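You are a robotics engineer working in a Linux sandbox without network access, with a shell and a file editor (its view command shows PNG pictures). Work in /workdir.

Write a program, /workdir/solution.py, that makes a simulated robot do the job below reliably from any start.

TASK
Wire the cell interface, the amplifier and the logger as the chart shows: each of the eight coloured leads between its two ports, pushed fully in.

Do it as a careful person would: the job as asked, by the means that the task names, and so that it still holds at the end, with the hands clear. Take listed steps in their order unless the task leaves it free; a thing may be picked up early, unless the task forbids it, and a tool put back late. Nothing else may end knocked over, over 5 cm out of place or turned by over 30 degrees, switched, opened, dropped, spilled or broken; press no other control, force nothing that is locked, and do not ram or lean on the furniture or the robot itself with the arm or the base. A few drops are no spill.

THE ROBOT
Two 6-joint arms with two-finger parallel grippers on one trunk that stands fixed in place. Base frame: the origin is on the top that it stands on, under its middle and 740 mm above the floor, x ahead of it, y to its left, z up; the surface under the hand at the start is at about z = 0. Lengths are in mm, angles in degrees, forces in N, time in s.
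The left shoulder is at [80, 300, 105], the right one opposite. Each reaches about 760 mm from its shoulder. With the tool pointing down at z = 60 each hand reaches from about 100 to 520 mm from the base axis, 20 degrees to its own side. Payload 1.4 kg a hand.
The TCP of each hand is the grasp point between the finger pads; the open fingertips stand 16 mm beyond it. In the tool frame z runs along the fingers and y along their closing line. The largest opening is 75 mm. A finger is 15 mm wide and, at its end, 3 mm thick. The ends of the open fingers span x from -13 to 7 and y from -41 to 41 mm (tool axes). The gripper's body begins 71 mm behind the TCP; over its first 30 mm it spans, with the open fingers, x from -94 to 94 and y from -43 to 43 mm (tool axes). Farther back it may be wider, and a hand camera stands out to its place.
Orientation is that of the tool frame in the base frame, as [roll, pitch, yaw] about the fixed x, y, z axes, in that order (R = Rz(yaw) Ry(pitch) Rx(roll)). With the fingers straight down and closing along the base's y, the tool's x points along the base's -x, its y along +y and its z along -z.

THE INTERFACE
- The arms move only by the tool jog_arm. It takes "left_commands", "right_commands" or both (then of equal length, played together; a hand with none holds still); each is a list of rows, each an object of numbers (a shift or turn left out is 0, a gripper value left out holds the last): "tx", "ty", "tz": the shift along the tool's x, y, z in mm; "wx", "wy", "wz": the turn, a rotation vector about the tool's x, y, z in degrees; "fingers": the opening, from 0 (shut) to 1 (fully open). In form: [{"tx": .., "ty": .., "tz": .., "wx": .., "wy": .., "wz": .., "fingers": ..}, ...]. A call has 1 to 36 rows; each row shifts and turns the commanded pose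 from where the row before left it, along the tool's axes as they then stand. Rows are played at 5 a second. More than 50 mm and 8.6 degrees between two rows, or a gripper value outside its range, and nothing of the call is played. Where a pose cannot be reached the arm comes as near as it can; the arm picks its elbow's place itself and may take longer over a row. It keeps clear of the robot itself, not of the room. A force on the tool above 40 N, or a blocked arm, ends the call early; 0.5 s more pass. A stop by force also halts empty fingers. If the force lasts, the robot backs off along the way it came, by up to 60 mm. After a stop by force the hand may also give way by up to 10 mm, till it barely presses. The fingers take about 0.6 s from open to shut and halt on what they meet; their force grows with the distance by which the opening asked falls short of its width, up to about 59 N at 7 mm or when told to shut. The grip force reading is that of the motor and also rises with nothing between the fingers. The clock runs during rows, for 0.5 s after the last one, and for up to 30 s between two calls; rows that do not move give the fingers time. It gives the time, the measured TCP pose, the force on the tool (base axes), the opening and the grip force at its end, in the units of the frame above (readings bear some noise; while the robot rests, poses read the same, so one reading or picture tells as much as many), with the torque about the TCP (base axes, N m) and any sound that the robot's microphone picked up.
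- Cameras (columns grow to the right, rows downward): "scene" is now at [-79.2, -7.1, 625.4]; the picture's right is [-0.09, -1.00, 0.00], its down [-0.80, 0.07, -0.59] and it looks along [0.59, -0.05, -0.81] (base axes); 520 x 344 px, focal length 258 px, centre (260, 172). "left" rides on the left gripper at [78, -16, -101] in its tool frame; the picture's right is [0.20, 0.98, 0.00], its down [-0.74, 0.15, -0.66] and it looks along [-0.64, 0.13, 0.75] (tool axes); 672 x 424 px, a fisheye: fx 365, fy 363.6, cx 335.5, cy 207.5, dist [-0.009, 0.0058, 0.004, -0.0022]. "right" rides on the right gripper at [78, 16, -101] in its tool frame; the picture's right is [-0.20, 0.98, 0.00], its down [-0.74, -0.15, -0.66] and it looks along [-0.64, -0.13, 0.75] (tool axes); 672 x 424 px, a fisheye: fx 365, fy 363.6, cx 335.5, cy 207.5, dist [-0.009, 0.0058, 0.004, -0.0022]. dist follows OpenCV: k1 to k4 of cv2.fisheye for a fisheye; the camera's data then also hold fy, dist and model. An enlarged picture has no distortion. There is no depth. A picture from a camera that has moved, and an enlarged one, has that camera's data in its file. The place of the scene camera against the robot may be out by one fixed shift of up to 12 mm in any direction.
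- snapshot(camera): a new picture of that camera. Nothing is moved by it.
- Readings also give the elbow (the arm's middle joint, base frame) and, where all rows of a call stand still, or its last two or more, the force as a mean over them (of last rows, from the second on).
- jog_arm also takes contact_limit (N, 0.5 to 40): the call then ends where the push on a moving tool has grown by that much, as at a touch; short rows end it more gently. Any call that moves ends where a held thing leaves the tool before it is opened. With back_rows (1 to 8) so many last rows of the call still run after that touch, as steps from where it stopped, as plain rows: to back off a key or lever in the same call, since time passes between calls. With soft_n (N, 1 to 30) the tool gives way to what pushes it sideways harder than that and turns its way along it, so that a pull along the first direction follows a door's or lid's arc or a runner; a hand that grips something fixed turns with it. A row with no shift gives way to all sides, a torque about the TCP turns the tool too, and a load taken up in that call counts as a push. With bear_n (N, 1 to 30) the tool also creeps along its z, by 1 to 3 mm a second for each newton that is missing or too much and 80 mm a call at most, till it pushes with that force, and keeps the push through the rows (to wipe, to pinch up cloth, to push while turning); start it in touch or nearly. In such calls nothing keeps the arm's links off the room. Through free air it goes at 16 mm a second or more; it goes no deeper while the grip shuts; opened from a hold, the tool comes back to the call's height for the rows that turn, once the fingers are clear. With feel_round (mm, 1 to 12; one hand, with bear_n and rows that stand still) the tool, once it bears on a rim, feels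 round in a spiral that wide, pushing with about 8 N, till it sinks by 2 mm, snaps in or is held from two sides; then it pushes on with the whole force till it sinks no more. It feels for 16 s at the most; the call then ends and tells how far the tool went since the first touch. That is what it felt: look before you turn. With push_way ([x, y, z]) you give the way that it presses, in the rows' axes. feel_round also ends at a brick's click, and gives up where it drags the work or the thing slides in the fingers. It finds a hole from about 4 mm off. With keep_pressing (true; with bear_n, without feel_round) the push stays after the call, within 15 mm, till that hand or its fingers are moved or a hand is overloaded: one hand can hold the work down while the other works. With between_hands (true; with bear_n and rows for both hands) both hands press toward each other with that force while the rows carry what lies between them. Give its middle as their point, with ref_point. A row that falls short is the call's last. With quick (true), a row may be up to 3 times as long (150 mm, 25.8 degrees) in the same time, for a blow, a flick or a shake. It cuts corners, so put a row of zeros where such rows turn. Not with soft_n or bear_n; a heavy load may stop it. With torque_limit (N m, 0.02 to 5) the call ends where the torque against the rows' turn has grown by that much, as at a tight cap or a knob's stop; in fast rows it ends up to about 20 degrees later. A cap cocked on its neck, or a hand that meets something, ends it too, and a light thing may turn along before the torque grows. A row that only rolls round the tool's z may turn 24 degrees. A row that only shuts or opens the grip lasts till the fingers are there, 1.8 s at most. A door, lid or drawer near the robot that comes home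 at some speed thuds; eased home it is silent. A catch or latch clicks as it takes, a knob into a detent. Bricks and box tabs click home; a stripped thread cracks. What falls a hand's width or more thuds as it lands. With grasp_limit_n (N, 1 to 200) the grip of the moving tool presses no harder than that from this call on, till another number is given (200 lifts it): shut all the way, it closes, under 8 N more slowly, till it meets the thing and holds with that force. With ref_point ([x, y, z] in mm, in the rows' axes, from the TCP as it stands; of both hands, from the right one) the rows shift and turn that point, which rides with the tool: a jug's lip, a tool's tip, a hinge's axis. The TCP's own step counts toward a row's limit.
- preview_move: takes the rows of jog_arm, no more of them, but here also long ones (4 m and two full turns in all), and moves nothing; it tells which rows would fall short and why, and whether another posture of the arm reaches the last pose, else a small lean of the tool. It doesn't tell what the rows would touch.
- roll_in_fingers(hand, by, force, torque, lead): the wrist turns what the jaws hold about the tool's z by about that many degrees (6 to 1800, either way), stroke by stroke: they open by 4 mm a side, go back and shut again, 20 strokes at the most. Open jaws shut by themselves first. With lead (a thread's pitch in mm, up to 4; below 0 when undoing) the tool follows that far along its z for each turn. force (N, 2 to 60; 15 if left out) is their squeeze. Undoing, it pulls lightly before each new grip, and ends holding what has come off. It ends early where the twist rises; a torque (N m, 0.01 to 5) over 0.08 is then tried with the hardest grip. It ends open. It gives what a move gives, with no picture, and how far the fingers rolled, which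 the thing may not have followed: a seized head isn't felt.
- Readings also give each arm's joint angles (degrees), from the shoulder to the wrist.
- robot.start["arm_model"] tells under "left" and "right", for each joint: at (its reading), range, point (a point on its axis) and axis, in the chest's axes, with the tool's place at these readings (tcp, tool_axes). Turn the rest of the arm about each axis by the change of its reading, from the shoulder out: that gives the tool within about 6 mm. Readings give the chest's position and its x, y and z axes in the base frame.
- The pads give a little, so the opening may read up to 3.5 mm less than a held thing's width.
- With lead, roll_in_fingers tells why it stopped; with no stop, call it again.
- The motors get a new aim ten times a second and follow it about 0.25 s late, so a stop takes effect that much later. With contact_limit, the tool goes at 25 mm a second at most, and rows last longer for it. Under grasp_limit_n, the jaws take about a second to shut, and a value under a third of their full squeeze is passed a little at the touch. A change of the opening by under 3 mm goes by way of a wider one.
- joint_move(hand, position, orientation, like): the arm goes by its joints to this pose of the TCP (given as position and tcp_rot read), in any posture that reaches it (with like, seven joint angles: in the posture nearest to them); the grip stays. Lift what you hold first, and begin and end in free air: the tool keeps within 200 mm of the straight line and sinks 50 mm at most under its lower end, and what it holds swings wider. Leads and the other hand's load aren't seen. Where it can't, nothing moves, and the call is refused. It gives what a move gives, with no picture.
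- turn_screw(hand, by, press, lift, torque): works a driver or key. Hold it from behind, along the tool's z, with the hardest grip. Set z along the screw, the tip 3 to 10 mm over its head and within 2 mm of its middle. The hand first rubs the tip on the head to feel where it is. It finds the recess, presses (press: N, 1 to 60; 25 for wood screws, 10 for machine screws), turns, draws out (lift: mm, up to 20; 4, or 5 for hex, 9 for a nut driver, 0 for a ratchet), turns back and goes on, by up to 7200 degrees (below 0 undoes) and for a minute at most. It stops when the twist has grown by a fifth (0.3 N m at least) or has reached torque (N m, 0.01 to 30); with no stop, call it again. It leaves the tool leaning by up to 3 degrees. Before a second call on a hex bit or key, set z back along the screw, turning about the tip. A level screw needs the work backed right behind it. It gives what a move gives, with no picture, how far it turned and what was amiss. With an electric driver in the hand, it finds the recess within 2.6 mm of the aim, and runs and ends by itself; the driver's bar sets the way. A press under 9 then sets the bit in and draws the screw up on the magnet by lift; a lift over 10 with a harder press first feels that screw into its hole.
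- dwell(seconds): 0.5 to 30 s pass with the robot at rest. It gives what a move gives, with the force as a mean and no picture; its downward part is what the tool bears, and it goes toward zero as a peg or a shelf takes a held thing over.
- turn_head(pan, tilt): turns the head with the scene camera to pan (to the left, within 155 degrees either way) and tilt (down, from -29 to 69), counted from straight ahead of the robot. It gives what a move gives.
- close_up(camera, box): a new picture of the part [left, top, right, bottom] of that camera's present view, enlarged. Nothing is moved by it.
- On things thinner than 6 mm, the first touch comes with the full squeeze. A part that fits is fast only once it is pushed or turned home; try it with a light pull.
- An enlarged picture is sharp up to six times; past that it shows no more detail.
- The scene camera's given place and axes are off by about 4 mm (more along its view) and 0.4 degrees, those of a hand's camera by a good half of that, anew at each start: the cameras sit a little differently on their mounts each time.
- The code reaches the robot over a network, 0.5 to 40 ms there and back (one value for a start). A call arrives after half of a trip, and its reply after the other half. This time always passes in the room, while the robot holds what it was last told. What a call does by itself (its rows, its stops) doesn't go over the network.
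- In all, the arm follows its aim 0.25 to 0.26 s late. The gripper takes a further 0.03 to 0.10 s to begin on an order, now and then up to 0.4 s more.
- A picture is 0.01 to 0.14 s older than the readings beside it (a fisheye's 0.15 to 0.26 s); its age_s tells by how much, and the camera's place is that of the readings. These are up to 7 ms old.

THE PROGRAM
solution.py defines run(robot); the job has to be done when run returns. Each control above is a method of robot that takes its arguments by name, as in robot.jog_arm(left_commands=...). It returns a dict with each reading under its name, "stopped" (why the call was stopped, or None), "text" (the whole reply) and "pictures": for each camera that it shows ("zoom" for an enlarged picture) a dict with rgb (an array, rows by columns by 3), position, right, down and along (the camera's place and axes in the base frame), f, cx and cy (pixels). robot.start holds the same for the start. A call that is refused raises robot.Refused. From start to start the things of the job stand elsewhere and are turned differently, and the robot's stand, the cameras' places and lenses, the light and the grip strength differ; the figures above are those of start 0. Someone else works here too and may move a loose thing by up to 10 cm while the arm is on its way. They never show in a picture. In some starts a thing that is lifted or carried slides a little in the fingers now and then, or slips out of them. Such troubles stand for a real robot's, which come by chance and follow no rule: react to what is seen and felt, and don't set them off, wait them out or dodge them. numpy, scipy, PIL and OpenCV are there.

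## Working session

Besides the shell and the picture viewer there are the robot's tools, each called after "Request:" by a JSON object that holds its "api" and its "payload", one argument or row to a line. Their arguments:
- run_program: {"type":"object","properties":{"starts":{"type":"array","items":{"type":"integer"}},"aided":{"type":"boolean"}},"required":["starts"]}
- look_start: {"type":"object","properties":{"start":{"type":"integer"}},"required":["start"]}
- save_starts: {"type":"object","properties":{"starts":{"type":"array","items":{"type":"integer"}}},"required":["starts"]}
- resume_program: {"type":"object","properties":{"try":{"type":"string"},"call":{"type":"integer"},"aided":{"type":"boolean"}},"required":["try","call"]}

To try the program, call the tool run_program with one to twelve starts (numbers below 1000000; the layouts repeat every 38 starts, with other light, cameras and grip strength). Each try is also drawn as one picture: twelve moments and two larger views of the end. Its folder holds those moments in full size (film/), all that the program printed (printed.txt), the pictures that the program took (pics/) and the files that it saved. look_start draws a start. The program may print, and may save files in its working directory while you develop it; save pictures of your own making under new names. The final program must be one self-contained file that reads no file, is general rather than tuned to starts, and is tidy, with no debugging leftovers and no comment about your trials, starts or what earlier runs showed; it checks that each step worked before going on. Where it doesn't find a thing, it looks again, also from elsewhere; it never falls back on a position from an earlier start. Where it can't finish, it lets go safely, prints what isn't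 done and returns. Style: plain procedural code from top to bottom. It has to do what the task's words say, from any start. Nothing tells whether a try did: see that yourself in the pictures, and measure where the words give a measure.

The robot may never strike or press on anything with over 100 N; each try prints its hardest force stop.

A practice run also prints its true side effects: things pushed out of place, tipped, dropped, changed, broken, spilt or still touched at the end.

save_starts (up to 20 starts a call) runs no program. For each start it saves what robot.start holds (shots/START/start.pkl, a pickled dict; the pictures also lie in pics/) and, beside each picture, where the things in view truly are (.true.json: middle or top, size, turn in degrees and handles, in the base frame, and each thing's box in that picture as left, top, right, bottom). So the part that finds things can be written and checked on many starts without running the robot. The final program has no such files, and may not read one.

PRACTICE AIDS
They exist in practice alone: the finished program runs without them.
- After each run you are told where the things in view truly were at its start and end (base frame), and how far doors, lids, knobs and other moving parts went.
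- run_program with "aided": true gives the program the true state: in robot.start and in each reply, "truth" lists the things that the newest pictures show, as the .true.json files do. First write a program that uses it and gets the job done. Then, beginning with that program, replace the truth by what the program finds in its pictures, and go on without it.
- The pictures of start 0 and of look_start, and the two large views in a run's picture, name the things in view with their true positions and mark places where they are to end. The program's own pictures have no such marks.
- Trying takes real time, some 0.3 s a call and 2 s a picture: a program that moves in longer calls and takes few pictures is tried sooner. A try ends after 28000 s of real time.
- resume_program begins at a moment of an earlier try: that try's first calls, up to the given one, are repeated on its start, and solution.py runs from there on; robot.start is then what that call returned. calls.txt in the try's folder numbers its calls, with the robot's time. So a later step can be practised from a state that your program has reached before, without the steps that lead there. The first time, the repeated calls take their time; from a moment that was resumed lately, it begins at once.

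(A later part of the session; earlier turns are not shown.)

View /workdir/tmp/a.jpg

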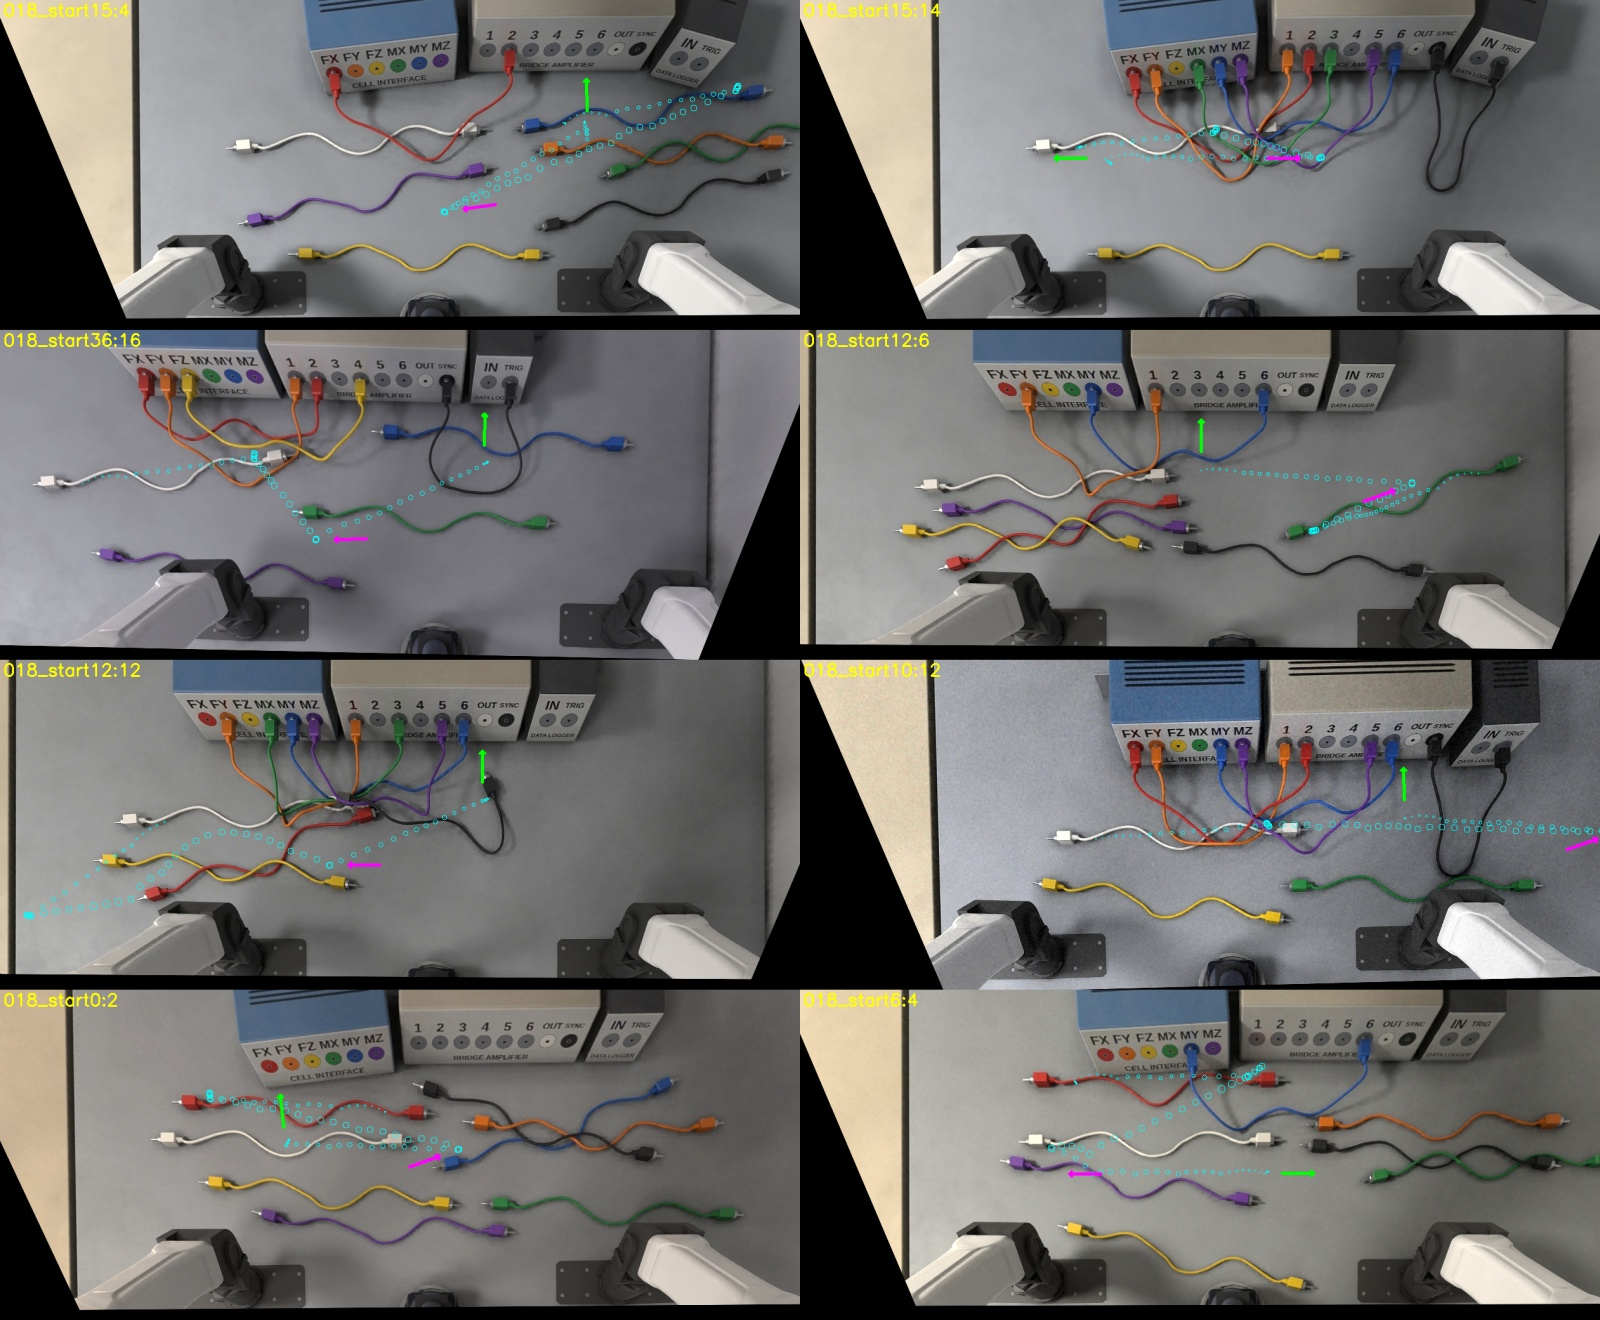

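```bash
cd /workdir && wc -l parts/*.py dev/debug.py && cat parts/p1_geometry.py parts/p2_edges.py
```

```text
  165 parts/p1_geometry.py
  182 parts/p2_edges.py
  350 parts/p3_belief.py
  190 parts/p4_motion.py
  277 parts/p5_handling.py
  268 parts/p6_plan.py
  143 dev/debug.py
 1575 total
from collections import Counter
from contextlib import suppress
from types import SimpleNamespace

import cv2
import numpy as np
from scipy.ndimage import percentile_filter
from scipy.spatial.transform import Rotation

# Lengths are in mm, angles in degrees, poses are 4x4 matrices.

# The chart: the two ports of each lead, as (box, place counted from the left).
INTERFACE, AMPLIFIER, LOGGER = 0, 1, 2
CHART = {
    'red': [(INTERFACE, 0), (AMPLIFIER, 1)],      # FX - 2
    'orange': [(INTERFACE, 1), (AMPLIFIER, 0)],   # FY - 1
    'yellow': [(INTERFACE, 2), (AMPLIFIER, 3)],   # FZ - 4
    'green': [(INTERFACE, 3), (AMPLIFIER, 2)],    # MX - 3
    'blue': [(INTERFACE, 4), (AMPLIFIER, 5)],     # MY - 6
    'purple': [(INTERFACE, 5), (AMPLIFIER, 4)],   # MZ - 5
    'white': [(AMPLIFIER, 6), (LOGGER, 0)],       # OUT - IN
    'black': [(AMPLIFIER, 7), (LOGGER, 1)],       # SYNC - TRIG
}

HUES = {'red': 33, 'orange': 56, 'yellow': 78, 'green': 162, 'blue': 249, 'purple': 306}

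# A box's frame sits in its first port, with x into the box and z up.
PORTS, BOX_HEIGHT, BOX_DEPTH = (6, 8, 2), (84, 94, 84), 125
PITCH, PORT_Z, DISC, PANEL_RIM = 32.0, 41.0, 12.07, 25.0

# A plug's frame sits in the middle of its square body, with x toward the pin.
HALF, TIP, COLLAR, TAIL = 7.0, 29.7, 16.0, -21.0
FULL_DEPTH = TIP - COLLAR
HOME_DEPTH = 12.2                # a pin that is deeper than this has passed the port's catch
BEND = np.array([-50.0, 0, 0])   # the stiff cable runs straight to about here
SPAN = 277.0                     # a lead's length between the bends at its two ends

# The arms. Joint angles are counted alike for both, from the base to the wrist.
SIDE = {'left': 1, 'right': -1}
UPPER_ARM, FOREARM, FOREARM_BEND, WRIST = 264.0, 252.24, 13.76, 74.0
WRIST_TO_TCP = np.array([44.2, 0.0, 166.7])
JOINT_LOW = np.array([-140, -84, 12, -84, -82, -114.0])
JOINT_HIGH = np.array([140, 110, 168, 84, 82, 114.0])
STIFFNESS = np.array([225, 225, 300, 15, 13, 13]) * 1000.0   # of the soft joints, in N mm a radian
RAISED, PARKED = np.array([[0, -38, 100, 13, 0, 0.0], [0, -36, 92, -34, 0, 0]])
FULL_OPENING = 75.0
LEAN = 42   # with this lean the fingers clear a panel and the camera clears the table


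class Trouble(Exception):
    """A step did not work; the hand withdraws and the scene is looked at anew."""


# ---------------------------------------------------------------- geometry

def turn(x=0.0, y=0.0, z=0.0):
    """Rotation matrix of a rotation vector."""
    return cv2.Rodrigues(np.radians([x, y, z]))[0]


def pose(rotation=np.eye(3), place=(0, 0, 0)):
    T = np.eye(4)
    T[:3, :3], T[:3, 3] = rotation, place
    return T


def inverse(T):
    return pose(T[:3, :3].T, -T[:3, :3].T @ T[:3, 3])


def apply(T, points):
    return np.asarray(points) @ T[:3, :3].T + T[:3, 3]


def from_vector(v):
    return pose(turn(*v[3:]), v[:3])


def to_vector(T):
    return np.r_[T[:3, 3], Rotation.from_matrix(T[:3, :3]).as_rotvec(degrees=True)]


def shifted(T, shift):
    return pose(T[:3, :3], T[:3, 3] + shift)


def wrapped(angle, half=180):
    return (angle + half) % (2 * half) - half


def level_pose(place, heading):
    return pose(turn(z=heading), place)


def heading_of(T):
    return np.degrees(np.arctan2(T[1, 0], T[0, 0]))


def tool_pose(place, heading, lean):
    """Fingers down, their tips leaning forward along the heading, the camera behind."""
    return pose(turn(z=heading) @ turn(y=180 - lean), place)


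def links(hand, q):
    """Shoulder, elbow, end of the forearm, wrist point, and the pose of the tool."""
    angles = np.radians([q[1], q[1] + q[2] - FOREARM_BEND, q[1] + q[2] + q[3]])
    lengths = np.array([UPPER_ARM, FOREARM, WRIST])
    out = np.cumsum(np.r_[20, lengths * np.sin(angles)])
    up = np.cumsum(np.r_[105, lengths * np.cos(angles)])
    swing = turn(z=q[0])
    points = np.c_[out, 0 * out, up] @ swing.T + [60, 300 * SIDE[hand], 0]
    R = swing @ turn(y=q[1] + q[2] + q[3]) @ turn(x=q[4]) @ turn(z=q[5])
    return points, pose(R, points[3] + R @ WRIST_TO_TCP)


def forward(hand, q):
    return links(hand, q)[1]


def jacobian(hand, q, point):
    """How a point of the tool moves with each joint, in mm a radian."""
    points, T = links(hand, q)
    across = turn(z=q[0])[:, 1]
    axes = np.array([[0, 0, 1], across, across, across, T[:3, :3] @ turn(z=-q[5])[:, 0], T[:3, 2]])
    return np.cross(axes, apply(T, point) - np.array([[60, 300 * SIDE[hand], 0], *points, points[3]])).T


def joints_for(hand, T):
    """Joint angles for a tool pose; the elbow is straight where the pose is too far off."""
    w = T[:3, 3] - T[:3, :3] @ WRIST_TO_TCP - [60, 300 * SIDE[hand], 105]
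    swing = np.degrees(np.arctan2(w[1], w[0]))
    M = turn(z=-swing) @ T[:3, :3]
    pitch = np.arctan2(M[0, 2], M[2, 2]) % (2 * np.pi)
    out, up = np.hypot(w[0], w[1]) - 20 - WRIST * np.sin(pitch), w[2] - WRIST * np.cos(pitch)
    bend = np.arccos(np.clip((out ** 2 + up ** 2 - UPPER_ARM ** 2 - FOREARM ** 2)
                             / (2 * UPPER_ARM * FOREARM), -1, 1))
    shoulder = np.degrees(np.arctan2(out, up)
                          - np.arctan2(FOREARM * np.sin(bend), UPPER_ARM + FOREARM * np.cos(bend)))
    elbow = np.degrees(bend) + FOREARM_BEND
    return np.array([swing, shoulder, elbow, np.degrees(pitch) - shoulder - elbow,
                     np.degrees(np.arcsin(np.clip(-M[1, 2], -1, 1))),
                     np.degrees(np.arctan2(M[1, 0], M[1, 1]))])


def read_pose(reply, hand):
    return pose(Rotation.from_euler('xyz', reply[hand + '_tcp_rot'], degrees=True).as_matrix(),
                reply[hand + '_position'])


def grid_of(*axes):
    return np.stack(np.meshgrid(*axes, indexing='ij'), -1).astype(float)


def points_of(*axes):
    return grid_of(*axes).reshape(-1, len(axes))


def steps(reach, step):
    return np.arange(-round(reach / step), round(reach / step) + 1) * step


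def box_span(box):
    """The lowest and the highest corner of a box, in its frame."""
    return np.array([[0, -PANEL_RIM - PITCH * (PORTS[box] - 1), -PORT_Z],
                     [BOX_DEPTH, PANEL_RIM, BOX_HEIGHT[box] - PORT_Z]])


# ---------------------------------------------------------------- matching shapes to pictures

def given_pose(picture):
    return pose(np.array([picture['right'], picture['down'], picture['along']]).T, picture['position'])


def pixels(picture, points):
    """Where points show in an undistorted picture, whose camera stands at picture['pose']."""
    local = apply(inverse(picture['pose']), points)
    return local[..., :2] / np.maximum(local[..., 2:], 1.0) * picture['f'] + [picture['cx'], picture['cy']]


def sample(image, at):
    at = np.asarray(at, np.float32)
    return cv2.remap(image, at[..., 0], at[..., 1], cv2.INTER_LINEAR)


def crop(picture, point, half):
    left, top = np.maximum(pixels(picture, point) - half, 0).astype(int)
    return dict(picture, rgb=picture['rgb'][top:top + 2 * half, left:left + 2 * half],
                cx=picture['cx'] - left, cy=picture['cy'] - top)


def silhouettes(picture, solids):
    """1 where the picture shows one of the convex solids, each given by its corners."""
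    mask = np.zeros(picture['rgb'].shape[:2], np.uint8)
    for corners in solids:
        cv2.fillConvexPoly(mask, cv2.convexHull(pixels(picture, corners).clip(-9999, 9999).astype(np.int32)), 1)
    return mask


def logarithm(picture, blur):
    return cv2.GaussianBlur(np.log(picture['rgb'].astype(np.float32) + 8), (0, 0), blur)


def edge_field(picture, blur, crisp=False):
    """The way across the edge at each pixel, as a vector at twice its angle; short if it is faint.

    With crisp, smooth shading does not count as an edge.
    """
    (gx, gy), (wx, wy) = [[cv2.Sobel(image, -1, k, 1 - k) / 8 for k in (1, 0)]
                          for image in (logarithm(picture, blur), logarithm(picture, 2.5 * blur))]
    field = np.dstack([(gx * gx - gy * gy).sum(2), (2 * gx * gy).sum(2)])
    field /= np.linalg.norm(field, axis=2, keepdims=True) + (0.03 / blur) ** 2
    if crisp:
        field *= np.clip(2 - 2 * (gx * wx + gy * wy).sum(2) / ((gx * gx + gy * gy).sum(2) + 1e-9), 0, 1)[..., None]
    return field


def normals_in(picture, points, tangents):
    along = pixels(picture, points + 0.1 * tangents) - pixels(picture, points)
    along /= np.linalg.norm(along, axis=-1, keepdims=True) + 1e-9
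    return np.stack([along[..., 1], -along[..., 0]], -1)


def edge_scores(picture, field, T, outline, shifts):
    """How well an outline at the pose T lies on the picture's edges, for each of the shifts."""
    points, tangents = apply(T, outline[0]), outline[1] @ T[:3, :3].T
    across = normals_in(picture, points + shifts.mean(0), tangents)
    wanted = np.c_[across[:, 0] ** 2 - across[:, 1] ** 2, 2 * across[:, 0] * across[:, 1]]
    found = sample(field, pixels(picture, points + shifts[:, None]))
    return np.maximum(np.einsum('spk,pk->sp', found, wanted), 0).mean(1)


def fit_edges(picture, start, outline, reaches, give, dark=False):
    """Moves a pose till its outline lies on the edges. give: how far it may be off, in its own axes.

    With dark, only edges count that are darker on the inside.
    Returns the pose, the information that the picture holds about it, and the share of the outline found.
    """
    image, (points, tangents) = logarithm(picture, 1.0), outline
    firmness, moved = np.diag(1 / np.square(give)), np.zeros(6)
    for reach in reaches:
        T = start @ from_vector(moved)
        at = pixels(picture, apply(T, points))
        across = normals_in(picture, apply(T, points), tangents @ T[:3, :3].T)
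        offsets = steps(reach + 1, 0.5)
        lines = sample(image, at[:, None] + offsets[:, None] * across[:, None])
        rise, offsets = lines[:, 2:] - lines[:, :-2], offsets[2:-2]
        slope = np.linalg.norm(np.maximum(rise, 0) if dark else rise, axis=2)
        before, here, after = slope[:, :-2], slope[:, 1:-1], slope[:, 2:]
        peaks = np.sqrt(here) * ((here >= before) & (here >= after)) * np.exp(-(offsets / reach) ** 2)
        best = (np.arange(len(at)), peaks.argmax(1))
        bend = np.minimum(before[best] - 2 * here[best] + after[best], -1e-6)
        target = (at * across).sum(1) + offsets[best[1]] + 0.25 * (before[best] - after[best]) / bend
        inside = np.all((at > reach + 2) & (at < np.array(image.shape[1::-1]) - reach - 3), 1)
        seen = inside & (peaks[best] > 0) & (here[best] > 0.012)
        for _ in range(3):
            misses = np.array([(pixels(picture, apply(start @ from_vector(moved + nudge), points)) * across).sum(1)
                               - target for nudge in np.r_[np.zeros((1, 6)), 0.01 * np.eye(6)]])
            miss, slopes = misses[0], (misses[1:] - misses[0]) / 0.01
            weight = 0.5 * seen / (1 + (miss / max(0.7, reach / 3)) ** 2) ** 2
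            information = (slopes * weight) @ slopes.T
            moved -= np.linalg.solve(information + firmness, slopes @ (weight * miss) + firmness @ moved)
    return start @ from_vector(moved), information, np.mean(seen & (abs(miss) < 1)) / max(inside.mean(), 0.2)


def disc_outline(places, dots=40):
    """Points on the rims of the discs at these places in a row, and the rims' directions there."""
    angle = np.tile(np.arange(dots) * 2 * np.pi / dots, len(places))
    middle = -PITCH * np.repeat(places, dots)
    return (np.c_[0 * angle, middle + DISC * np.cos(angle), DISC * np.sin(angle)],
            np.c_[0 * angle, -np.sin(angle), np.cos(angle)])


def behind_body(points, eye):
    """Which points a plug's body hides from the eye; all in the plug's frame."""
    way = eye - points
    way /= np.linalg.norm(way, axis=1, keepdims=True)
    walls = (np.array([[[-10.5, -6.6, -6.6]], [[10.0, 6.6, 6.6]]]) - points) / (way + 1e-9)
    return walls.max(0).min(1) > np.maximum(walls.min(0).max(1), 0)


def plug_outline(eye, spacing):
    """Points on the edges of a plug that show from the eye, and the edges' directions there."""
    profile = np.array([(-12, 0), (-12, 5), (-10, HALF), (10, HALF), (11.2, 5.8), (11.2, 0)])
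    rise = np.diff(profile, axis=0)
    sides = [turn(x=90 * k) for k in range(4)]
    facing = [[(R.T @ eye - [x, 0, half]) @ [-dh, 0, dx] > 0 for (x, half), (dx, dh) in zip(profile, rise)]
              for R in sides]
    edges = []
    for k, R in enumerate(sides):
        for i, (x, half) in enumerate(profile[1:-1], 1):
            if facing[k][i - 1] or facing[k][i]:
                edges.append((R @ [x, -half, half], R @ [x, half, half]))
            if i < 4 and (facing[k][i] or facing[k - 1][i]):
                edges.append((R @ [x, half, half], R @ profile[i + 1, [0, 1, 1]]))
    aside = np.array([0, -eye[2], eye[1]]) / np.hypot(eye[1], eye[2])
    for x0, r0, x1, r1 in ((TAIL, 2.9, -12, 4.3), (11.2, 6, COLLAR, 6), (COLLAR, 1.75, TIP - 2, 1.75)):
        edges += [([x0, 0, 0] + sign * r0 * aside, [x1, 0, 0] + sign * r1 * aside) for sign in (1, -1)]
    points, tangents = [], []
    for a, b in edges:
        length = np.linalg.norm(b - a)
        count = round(length * np.linalg.norm(np.cross(b - a, eye)) / length / np.linalg.norm(eye) / spacing)
        points += [a + (b - a) * (k + 0.5) / count for k in range(count)]
        tangents += [(b - a) / length] * count
    shown = ~behind_body(np.array(points), eye)
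    return np.array(points)[shown], np.array(tangents)[shown]


def eye_of(picture, T):
    return apply(inverse(T), picture['pose'][:3, 3])


def colour_masks(rgb, ground):
    """For each lead, where a picture has its colour; ground is the colour of the bare table."""
    ratio = (rgb + np.float32(1)) / (ground + np.float32(1))
    red, green, blue = ratio[..., 0], ratio[..., 1], ratio[..., 2]
    a, b, light = 0.866 * (red - green), (red + green) / 2 - blue, ratio.max(2)
    hue, vivid = np.degrees(np.arctan2(b, a)), np.hypot(a, b) / light
    masks = {colour: (vivid > 0.28) & (abs(wrapped(hue - middle)) < (11 if middle < 90 else 25))
             for colour, middle in HUES.items()}
    masks['white'] = (vivid < 0.22) & (light > 1.17)
    masks['black'] = (vivid < 0.3) & (light < 0.6)
    return masks


def colour_scores(picture, mask, T, shifts):
    """How well a plug at T fits a mask, for each shift: filled body and tail, bare pin and flanks."""
    body = points_of(steps(8, 4), steps(5, 5), steps(5, 5))
    tail = points_of([-14, -17, -20, -23], [0], [0])
    pin = points_of([14, 17, 20, 23], [0], [0])
    flanks = points_of(steps(8, 4), [-10, 10], [-3, 3])
    scores = 0
    for points, weight in ((body, 1.0), (tail, 0.25), (pin, -0.25), (flanks, -0.3)):
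        points = points if points is body else points[~behind_body(points, eye_of(picture, T))]
        if len(points):
            scores = scores + weight * sample(mask, pixels(picture, apply(T, points) + shifts[:, None])).mean(1)
    return scores


def search_plug(picture, field, mask, poses, shifts, spacing=2.0):
    """Each of the poses with its best shift, as (score, pose), the best first. mask may be None."""
    found = []
    for T in poses:
        scores = edge_scores(picture, field, T, plug_outline(eye_of(picture, T), spacing), shifts)
        if mask is not None:
            scores = scores + colour_scores(picture, mask, T, shifts)
        found.append((scores.max(), shifted(T, shifts[scores.argmax()])))
    return sorted(found, key=lambda pair: -pair[0])
```

```bash
cd /workdir && cat parts/p3_belief.py
```

```text
# ---------------------------------------------------------------- calibration

# One Kalman filter holds, for each arm, the offsets of its joints, their sag under the hand's weight and
# the error of its camera's mount; then the error of the scene camera; then x, y and heading of each box.
ARM_AT, MOUNT_AT, BOXES_AT = {'left': 0, 'right': 18}, {'left': 12, 'right': 30, 'scene': 36}, 42
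ARM_DOUBT = [1.5, 2, 2, 2, 2, 2.5] + [1] * 6 + [0.7, 0.7, 1, 0.25, 0.25, 0.25]
FIRST_DOUBT = ARM_DOUBT * 2 + [7, 7, 8, 0.5, 0.5, 0.5] + [30, 30, 8] * 3


def joint_errors(belief, hand, q):
    offsets, sags = belief[ARM_AT[hand]:ARM_AT[hand] + 12].reshape(2, 6)
    return offsets + sags * jacobian(hand, q, [-30, 0, -110])[2] / 300


def true_pose(belief, hand, read):
    q = joints_for(hand, read)
    return forward(hand, q + joint_errors(belief, hand, q))


def reading_for(belief, hand, T):
    """What the arm reads when its tool truly is at T."""
    q = joints_for(hand, T)
    return forward(hand, q - joint_errors(belief, hand, q - joint_errors(belief, hand, q)))


def where(job, hand):
    return true_pose(job.belief, hand, read_pose(job.reply, hand))


def camera_pose(job, belief, picture):
    camera = picture['camera']
    error = from_vector(belief[MOUNT_AT[camera]:MOUNT_AT[camera] + 6])
    if camera == 'scene':
        return given_pose(picture) @ error
    return true_pose(belief, camera, picture['read']) @ job.mount[camera] @ error


def port_pose(belief, port):
    x, y, heading = belief[BOXES_AT + 3 * port[0]:][:3]
    return level_pose([x, y, PORT_Z], heading) @ pose(place=[0, -PITCH * port[1], 0])


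def seat_pose(job, port):
    """The pose of a plug that is fully in."""
    return port_pose(job.belief, port) @ pose(place=[-COLLAR, 0, 0])


def learn(job, picture, port, seen, information):
    """Corrects the belief by the pose at which a picture showed a port."""
    measured = inverse(picture['pose']) @ seen

    def miss(belief):
        return to_vector(inverse(measured) @ inverse(camera_pose(job, belief, picture)) @ port_pose(belief, port))

    belief, at = job.belief, MOUNT_AT[picture['camera']]
    for _ in range(2):
        missed = miss(belief)
        slopes = np.array([miss(belief + nudge) - missed for nudge in 0.01 * np.eye(len(belief))]).T / 0.01
        play = slopes[:, at:at + 6] * ([0.6, 0.6, 0.6, 0.3, 0.3, 0.3] if picture['camera'] in SIDE else 0.03)
        noise = (2 * np.linalg.inv(information + 1e-3 * np.eye(6)) + play @ play.T
                 + np.diag([0.5, 0.2, 0.5, 0.3, 1.0, 0.4]) ** 2)
        gain = job.doubt @ slopes.T @ np.linalg.inv(slopes @ job.doubt @ slopes.T + noise)
        belief = job.belief - gain @ (missed - slopes @ (belief - job.belief))
    job.belief, job.doubt = belief, job.doubt - gain @ slopes @ job.doubt


# ---------------------------------------------------------------- the view from the head

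TABLE = grid_of(np.arange(0, 560), np.arange(-780, 781), [HALF])[:, :, 0]


def scene_view(job, region, focus=900):
    """One sharp picture of a region (a list of points), pieced together from enlargements."""
    whole = dict(job.robot.snapshot(camera='scene')['pictures']['scene'], camera='scene')
    whole['pose'] = camera_pose(job, job.belief, whole)
    size, zoom = np.array(whole['rgb'].shape[1::-1]), focus / whole['f']
    at, last = pixels(whole, region) * zoom, np.floor(size * zoom - size)
    low = np.clip(at.min(0), 0, last).astype(int)
    high = np.clip(at.max(0) - size, low, last).astype(int)
    view = dict(whole, rgb=np.zeros((*(high - low + size)[::-1], 3), np.uint8), f=focus,
                cx=whole['cx'] * zoom - low[0], cy=whole['cy'] * zoom - low[1])
    for corner in points_of(*[np.linspace(a, b, int(np.ceil((b - a) / (n - 6))) + 1)
                              for a, b, n in zip(low, high, size)]):
        tile = job.robot.close_up(camera='scene', box=(np.r_[corner, corner + size] / zoom).tolist())
        tile = tile['pictures']['zoom']
        scale = focus / tile['f']
        place = np.array([[scale, 0, view['cx'] - scale * tile['cx']], [0, scale, view['cy'] - scale * tile['cy']]])
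        cv2.warpAffine(tile['rgb'], place, view['rgb'].shape[1::-1], view['rgb'], cv2.INTER_LINEAR,
                       cv2.BORDER_TRANSPARENT)
    return view


def table_view(job):
    sides = (-750, 750) if job.wall is None else (job.wall, job.wall + 1200)
    return scene_view(job, [[x, y, z] for x, z in ((25, 0), (500, 90)) for y in sides])


def find_boxes(view):
    """The poses of the three boxes, by the rows of discs on their panels; None if one is missing."""
    step, field = 1.5, edge_field(view, 1.2)
    spots = grid_of(np.arange(280, 540, step), np.arange(-540, 580, step), [PORT_Z])[:, :, 0]
    discs = {}
    for heading in range(-30, 31, 15):
        T, outline = level_pose((0, 0, 0), heading), disc_outline([0], 20)
        score = np.hstack([edge_scores(view, field, T, outline, strip.reshape(-1, 3)).reshape(strip.shape[:2])
                           for strip in np.array_split(spots, 24, axis=1)])
        discs[heading] = cv2.GaussianBlur(cv2.dilate(score, np.ones((3, 3))), (0, 0), 0.8)
    light = sum(sample(logarithm(view, 1.5).mean(2), pixels(view, spots + [0, y, 0])) for y in (-7, 7)) / 2

    def at_port(image, heading, place):
        way = turn(z=heading)[1::-1, 1] * PITCH / step
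        return cv2.warpAffine(image, np.c_[np.eye(2), place * way], image.shape[::-1])

    boxes = {}
    for box in (AMPLIFIER, INTERFACE, LOGGER):
        allowed, best = 1, 0.7
        if box != AMPLIFIER:
            beside = apply(inverse(boxes[AMPLIFIER]), spots)
            gap = beside[..., 1] - 5 * PITCH if box == INTERFACE else -beside[..., 1] - 7 * PITCH
            allowed = (gap > 35) & (gap < 160) & (abs(beside[..., 0]) < 120)
        for heading in range(-36, 37):
            score = np.mean([at_port(discs[round(heading / 15) * 15], heading, k) for k in range(PORTS[box])], 0)
            if box == AMPLIFIER:   # its last two discs are white and black
                score += 0.15 * np.clip(at_port(light, heading, 6) - at_port(light, heading, 7), 0, 1)
            score *= allowed
            if score.max() > best:
                best, boxes[box] = score.max(), level_pose(spots.reshape(-1, 3)[score.argmax()], heading)
        if box not in boxes:
            return None
    return boxes


def find_wall(view):
    """The y of the line where the table meets the wall on the right."""
    strip = TABLE[200:, :420] * [1, 1, 0]
    at = pixels(view, strip)
    slope = abs(cv2.Sobel(sample(logarithm(view, 1.0).mean(2), at), -1, 1, 0))
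    return strip[0, np.median(slope * (at[..., 0] < view['rgb'].shape[1] - 5), axis=0).argmax(), 1]


def hidden_table(job, view):
    """Where the boxes or the plugs in them hide the table, and where the robot's black and white parts do."""
    rack = [apply(port_pose(job.belief, (box, 0)), points_of(*box_span(box).T)) for box in range(3)]
    rack += [np.r_[left[[0, 1, 4, 5]], right[[2, 3, 6, 7]]] for left, right in zip(rack, rack[1:])]
    rack += [apply(seat_pose(job, port), points_of([-14, 16], [-8, 8], [-8, 8])) for port in job.seated]
    robot = [points_of([-50, 50], [-50, 50], [0, 40]), points_of([-50, 32], [-800, 800], [0])]
    for hand, side in SIDE.items():
        robot.append(np.concatenate([joint + points_of(*[[-38, 38]] * 3) for joint in links(hand, PARKED)[0][:2]]))
        robot.append(points_of([20, 97], [195 * side, 350 * side], [0, 5]))
        robot.append(points_of([-20, 118], [258 * side, 342 * side], [0, 140]))
    at = pixels(view, TABLE)
    outside = (abs(TABLE[..., 1] - job.wall - 588) > 578) | (TABLE[..., 0] > port_pose(job.belief, (AMPLIFIER, 0))[0, 3] + 90)
    return (sample(1 - silhouettes(view, rack), at) == 0) | outside, sample(silhouettes(view, robot), at) > 0


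def without_specks(mask, least):
    _, labels, sizes, _ = cv2.connectedComponentsWithStats(np.uint8(mask))
    return np.float32(mask & (sizes[labels, cv2.CC_STAT_AREA] >= least))


def survey(job):
    """Looks at the table: the view, and for each lead the colour of the bare table and a map of where it lies.

    The white lead is told from the table's lit parts, the black one from its shaded parts.
    """
    view = table_view(job)
    above, (rack, robot) = sample(view['rgb'], pixels(view, TABLE)), hidden_table(job, view)
    bare = np.where((rack | robot)[..., None], np.median(above[~rack & ~robot], 0), cv2.blur(above, (3, 3)))
    lit = cv2.resize(percentile_filter(bare[::5, ::5], 68, (13, 13, 1)).astype(np.float32), above.shape[1::-1])
    grounds = {**dict.fromkeys(CHART, lit), 'black': cv2.medianBlur(above, 51)}
    masks = {**colour_masks(above, lit), 'black': colour_masks(above, grounds['black'])['black']}
    masks['black'] &= cv2.dilate(np.uint8(rack), np.ones((13, 13))) == 0
    masks = {colour: mask & ~rack & (~robot | (colour in HUES)) for colour, mask in masks.items()}
    leads = {colour: without_specks(masks[colour], 35) for colour in HUES}
    for colour in ('white', 'black'):   # the pins and the shadows of the other leads do not count
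        leads[colour] = without_specks(masks[colour] & (cv2.dilate(sum(leads.values()), np.ones((11, 11))) == 0), 110)
    return SimpleNamespace(view=view, grounds=grounds, masks=masks, leads=leads)


def on_table(image, points):
    """The values of a map of the table at some points."""
    return sample(image, (np.asarray(points) - TABLE[0, 0])[None, :, 1::-1])[0]


def cable_behind(lead, plug):
    """How much of a cable runs on from the tail of a plug at this pose, from 0 to 1."""
    fan = np.array([[turn(z=off)[:, 0] * -back for off in steps(45, 5)] for back in (14, 18, 22, 26)]) + [TAIL, 0, 0]
    return on_table(lead, apply(plug, fan.reshape(-1, 3))).reshape(4, -1).max(1).mean()


def find_plugs(job, table, colour):
    """The loose plugs of a lead."""
    lead, found, plugs = table.leads[colour], [], []
    filled, shifts = cv2.GaussianBlur(np.float32(table.masks[colour]), (0, 0), 5), points_of(steps(6, 1.5), steps(6, 1.5), [0])
    while filled.max() > 0.44 and len(found) < 10:
        spot = np.unravel_index(filled.argmax(), filled.shape)
        cv2.circle(filled, spot[::-1], 19, 0, -1)
        near = crop(table.view, TABLE[spot], 60)
        field, mask = edge_field(near, 1.0), np.float32(colour_masks(near['rgb'], table.grounds[colour][spot])[colour])
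        fitted = search_plug(near, field, mask, [level_pose(TABLE[spot], h) for h in range(0, 360, 12)], shifts)
        T = max(fitted, key=lambda pair: pair[0] + 0.3 * cable_behind(lead, pair[1]))[1]
        score, T = search_plug(near, field, mask, [T @ pose(turn(z=h)) for h in steps(9, 3)], shifts / 3, 1.0)[0]
        misses = sum(name == colour and np.linalg.norm(place - T[:3, 3]) < 12 for name, place in job.missed)
        found.append((score + 0.3 * cable_behind(lead, T) - 0.2 * misses, T))
    for score, T in sorted(found, key=lambda pair: -pair[0]):
        if score > 1.3 and all(np.linalg.norm(T[:3, 3] - other.pose[:3, 3]) > 28 for other in plugs):
            plugs.append(SimpleNamespace(colour=colour, pose=T, score=score))
    return plugs[:sum(port not in job.seated for port in CHART[colour])]


# ---------------------------------------------------------------- the view from a hand

FINGER = np.array([(7, 16, 3), (-5, 16, 3), (7, -12, 7), (-31, -12, 7), (7, -56, 25), (-52, -34, 16)])  # x, z, thick


def hand_view(job, hand, point, half):
    """An enlarged picture from a hand's camera, round a point given in the tool's frame."""
    whole = job.robot.start['pictures'][hand]
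    way = apply(inverse(job.mount[hand]), point)
    aside = np.hypot(way[0], way[1]) + 1e-9
    middle = way[:2] / aside * np.arctan2(aside, way[2]) * whole['f'] + [whole['cx'], whole['cy']]
    middle = np.clip(middle, half, np.array(whole['rgb'].shape[1::-1]) - half)
    picture = job.robot.close_up(camera=hand, box=np.r_[middle - half, middle + half].tolist())['pictures']['zoom']
    picture = dict(picture, camera=hand, read=given_pose(picture) @ inverse(job.given_mount[hand]))
    return dict(picture, pose=camera_pose(job, job.belief, picture), tool=true_pose(job.belief, hand, picture['read']))


def measure_mount(job, hand):
    """Finds where a hand's camera truly sits, by the tips of the open fingers against the wall."""
    tips = np.array([[7, 39.2, 16], [7, -39.2, 16]])
    picture = dict(hand_view(job, hand, tips.mean(0), 150), pose=job.mount[hand])
    grey, sums, targets = cv2.GaussianBlur(picture['rgb'].mean(2), (0, 0), 1), 0, 0
    for tip, (u, v) in zip(tips, pixels(picture, tips).astype(int)):
        left, top = max(u - 60, 0), max(v - 60, 0)
        window = grey[top:v + 60, left:u + 60]
        dark = window < (np.median(window[:10]) + np.percentile(window, 2)) / 2
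        row = np.argmax(dark.sum(1) >= 4)
        if row == 0:
            return
        column = np.nonzero(dark[row:row + 4])[1].mean()
        ray = job.mount[hand][:3, :3] @ [left + column - picture['cx'], top + row - picture['cy'], picture['f']]
        across = np.eye(3) - np.outer(ray, ray) / (ray @ ray)
        sums, targets = sums + across, targets + across @ tip
    place = np.linalg.solve(sums, targets)
    if np.linalg.norm(place - job.mount[hand][:3, 3]) < 12:
        job.mount[hand] = pose(job.mount[hand][:3, :3], place)


def unhidden(job, picture, T, outline, plugs=()):
    """The part of an outline at the pose T that neither the fingers nor these plugs hide."""
    half = job.reply[picture['camera'] + '_gripper_width'] / 2
    solids = [apply(picture['tool'], [(x, side * (half + y), z) for x, z, thick in FINGER for y in (0, thick)])
              for side in (1, -1)]
    solids += [apply(plug, points_of([-12, 15], [-7.5, 7.5], [-7.5, 7.5])) for plug in plugs]
    shown = sample(1 - silhouettes(picture, solids), pixels(picture, apply(T, outline[0]))[None])[0] > 0
    return outline[0][shown], outline[1][shown]


def sight_port(job, picture, port, expected, reach, plugs=(), least=0.4):
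    """The pose of a port in a hand's picture, the information on it, and the share of the discs' rims found.

    reach: how far off it may be.
    """
    plugs = [*plugs, *(expected @ inverse(port_pose(job.belief, port)) @ seat_pose(job, other)
                       for other in job.seated)]
    places = np.arange(PORTS[port[0]]) - port[1]
    outline = unhidden(job, picture, expected, disc_outline(places, 16 if reach > 15 else 40), plugs)
    if len(outline[0]) < 12:
        raise Trouble('the panel is hidden')
    step = 1.5 if reach > 15 else 0.5
    scale = picture['f'] / np.linalg.norm(eye_of(picture, expected))
    field = edge_field(picture, 0.7 * step * scale)
    shifts = points_of([0], steps(reach, step), steps(reach, step)) @ expected[:3, :3].T
    toward = -eye_of(picture, expected) / np.linalg.norm(eye_of(picture, expected))
    best = -1
    for depth, roll in points_of(steps(reach / 2, 3 * reach / 8 + 2), steps(reach / 6, 2)):
        T = expected @ pose(turn(*(roll * toward)), depth * toward)
        scores = edge_scores(picture, field, T, outline, shifts)
        if scores.max() > best:
            best, found = scores.max(), shifted(T, shifts[scores.argmax()])
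    give, fitted = [5] * 3 + [reach / 10 + 0.7] * 3, []
    for slip in (0, -PITCH, PITCH) if reach > 15 else (0,):   # the row also matches one place off
        T = found @ pose(place=[0, slip, 0])
        outline = unhidden(job, picture, T, disc_outline(places, 60), plugs)
        if len(outline[0]) > 12:
            fitted.append(fit_edges(picture, T, outline, (6, 4, 3, 2, 2), give, dark=True))
    fitted.sort(key=lambda fit: 0.002 * abs(apply(inverse(expected), fit[0][:3, 3])[1]) - fit[2])
    if not fitted or fitted[0][2] < least:
        raise Trouble('the panel is not seen well')
    return fitted[0]


def fit_plug(job, picture, mask, poses, shifts, give):
    """Searches the poses with the shifts for a plug and fits the best finds; returns a score and the pose."""
    scale = picture['f'] / np.linalg.norm(eye_of(picture, poses[0]))
    fine, fitted = edge_field(picture, 0.2 * scale, True), []
    for _, T in search_plug(picture, edge_field(picture, 0.45 * scale, True), mask, poses, shifts, 1.5)[:4]:
        for reaches in ((10, 7, 5), (4, 3, 2, 2)):
            outline = unhidden(job, picture, T, plug_outline(eye_of(picture, T), 0.7))
            if len(outline[0]) > 40:
                T = fit_edges(picture, T, outline, reaches, give)[0]
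        fitted.append(T)
    return search_plug(picture, fine, None, fitted, np.zeros((1, 3)), 0.7)[0]


def sight_lying_plug(job, picture, plug):
    """The pose of a plug on the table in a hand's picture. It may lie tilted on another lead."""
    around = apply(plug.pose, points_of(steps(30, 5), [-25, -20, -15, 15, 20, 25], [-HALF]))
    ground = np.median(sample(picture['rgb'], pixels(picture, around)[None])[0], axis=0)
    masks = colour_masks(picture['rgb'], ground)
    mask = masks[plug.colour] if plug.colour != 'white' else ~np.any([masks[c] for c in masks if c != 'white'], 0)
    mask = 0.4 * cv2.GaussianBlur(mask.astype(np.float32), (0, 0), 2)
    shifts = points_of(steps(14, 0.8), steps(12, 0.8), [0]) @ plug.pose[:3, :3].T
    best = (0, None)
    for tilts in ([(0, 0)], points_of(steps(30, 15), steps(12, 12))):
        poses = [plug.pose @ pose(turn(z=h) @ turn(y=pitch) @ turn(x=roll))
                 for roll, pitch in tilts for h in steps(18, 6 if len(tilts) == 1 else 9)]
        best = max(best, fit_plug(job, picture, mask, poses, shifts, (3, 3, 3, 6, 5, 5)), key=lambda pair: pair[0])
        if best[0] > 0.55:
            break
    if best[0] < 0.36:
        job.missed.append((plug.colour, plug.pose[:3, 3]))
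        raise Trouble('the plug is not where it was')
    return best[1]


def sight_held_plug(job, picture, grip):
    """The pose of the held plug in the tool's frame: its place by its back, its tilt by the far edge of its top."""
    start = picture['tool'] @ grip
    picture = crop(picture, start[:3, 3], 150)
    field, eye = edge_field(picture, 1.5, True), eye_of(picture, start)
    points, tangents = plug_outline(eye, 0.7)
    back = tuple(part[abs(points[:, 0] + 11) < 1.1] for part in (points, tangents))
    shifts, best = points_of([0], steps(2, 0.2), steps(6, 0.2)) @ start[:3, :3].T, -1
    for depth in steps(8, 2):
        T = start @ pose(place=-depth * eye / np.linalg.norm(eye))
        scores = edge_scores(picture, field, T, back, shifts) - 0.0006 * depth ** 2
        if scores.max() > best:
            best, found = scores.max(), shifted(T, shifts[scores.argmax()])
    found = fit_edges(picture, found, back, (3, 2, 2), (2, 1, 2, 0.7, 0.1, 0.1))[0]
    far, hinge = (points_of([10], steps(4.5, 0.5), [HALF]), np.tile([0, 1.0, 0], (19, 1))), pose(place=[-10, 0, HALF])
    tilted = {pitch: found @ hinge @ pose(turn(y=pitch)) @ inverse(hinge) for pitch in steps(14, 0.25)}
    T = tilted[max(tilted, key=lambda pitch: edge_scores(picture, field, tilted[pitch], far, np.zeros((1, 3)))[0]
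                   * (0.45 + 0.55 * np.exp(-(pitch / 5) ** 2)) * (eye_of(picture, tilted[pitch])[2] > HALF + 5))]
    outline = unhidden(job, picture, T, plug_outline(eye_of(picture, T), 0.5))
    if best < 0.33 or len(outline[0]) < 40:
        raise Trouble('the plug is not seen well in the fingers')
    return inverse(picture['tool']) @ fit_edges(picture, T, outline, (2, 2), (2, 1, 2, 0.7, 3, 0.4))[0]
```

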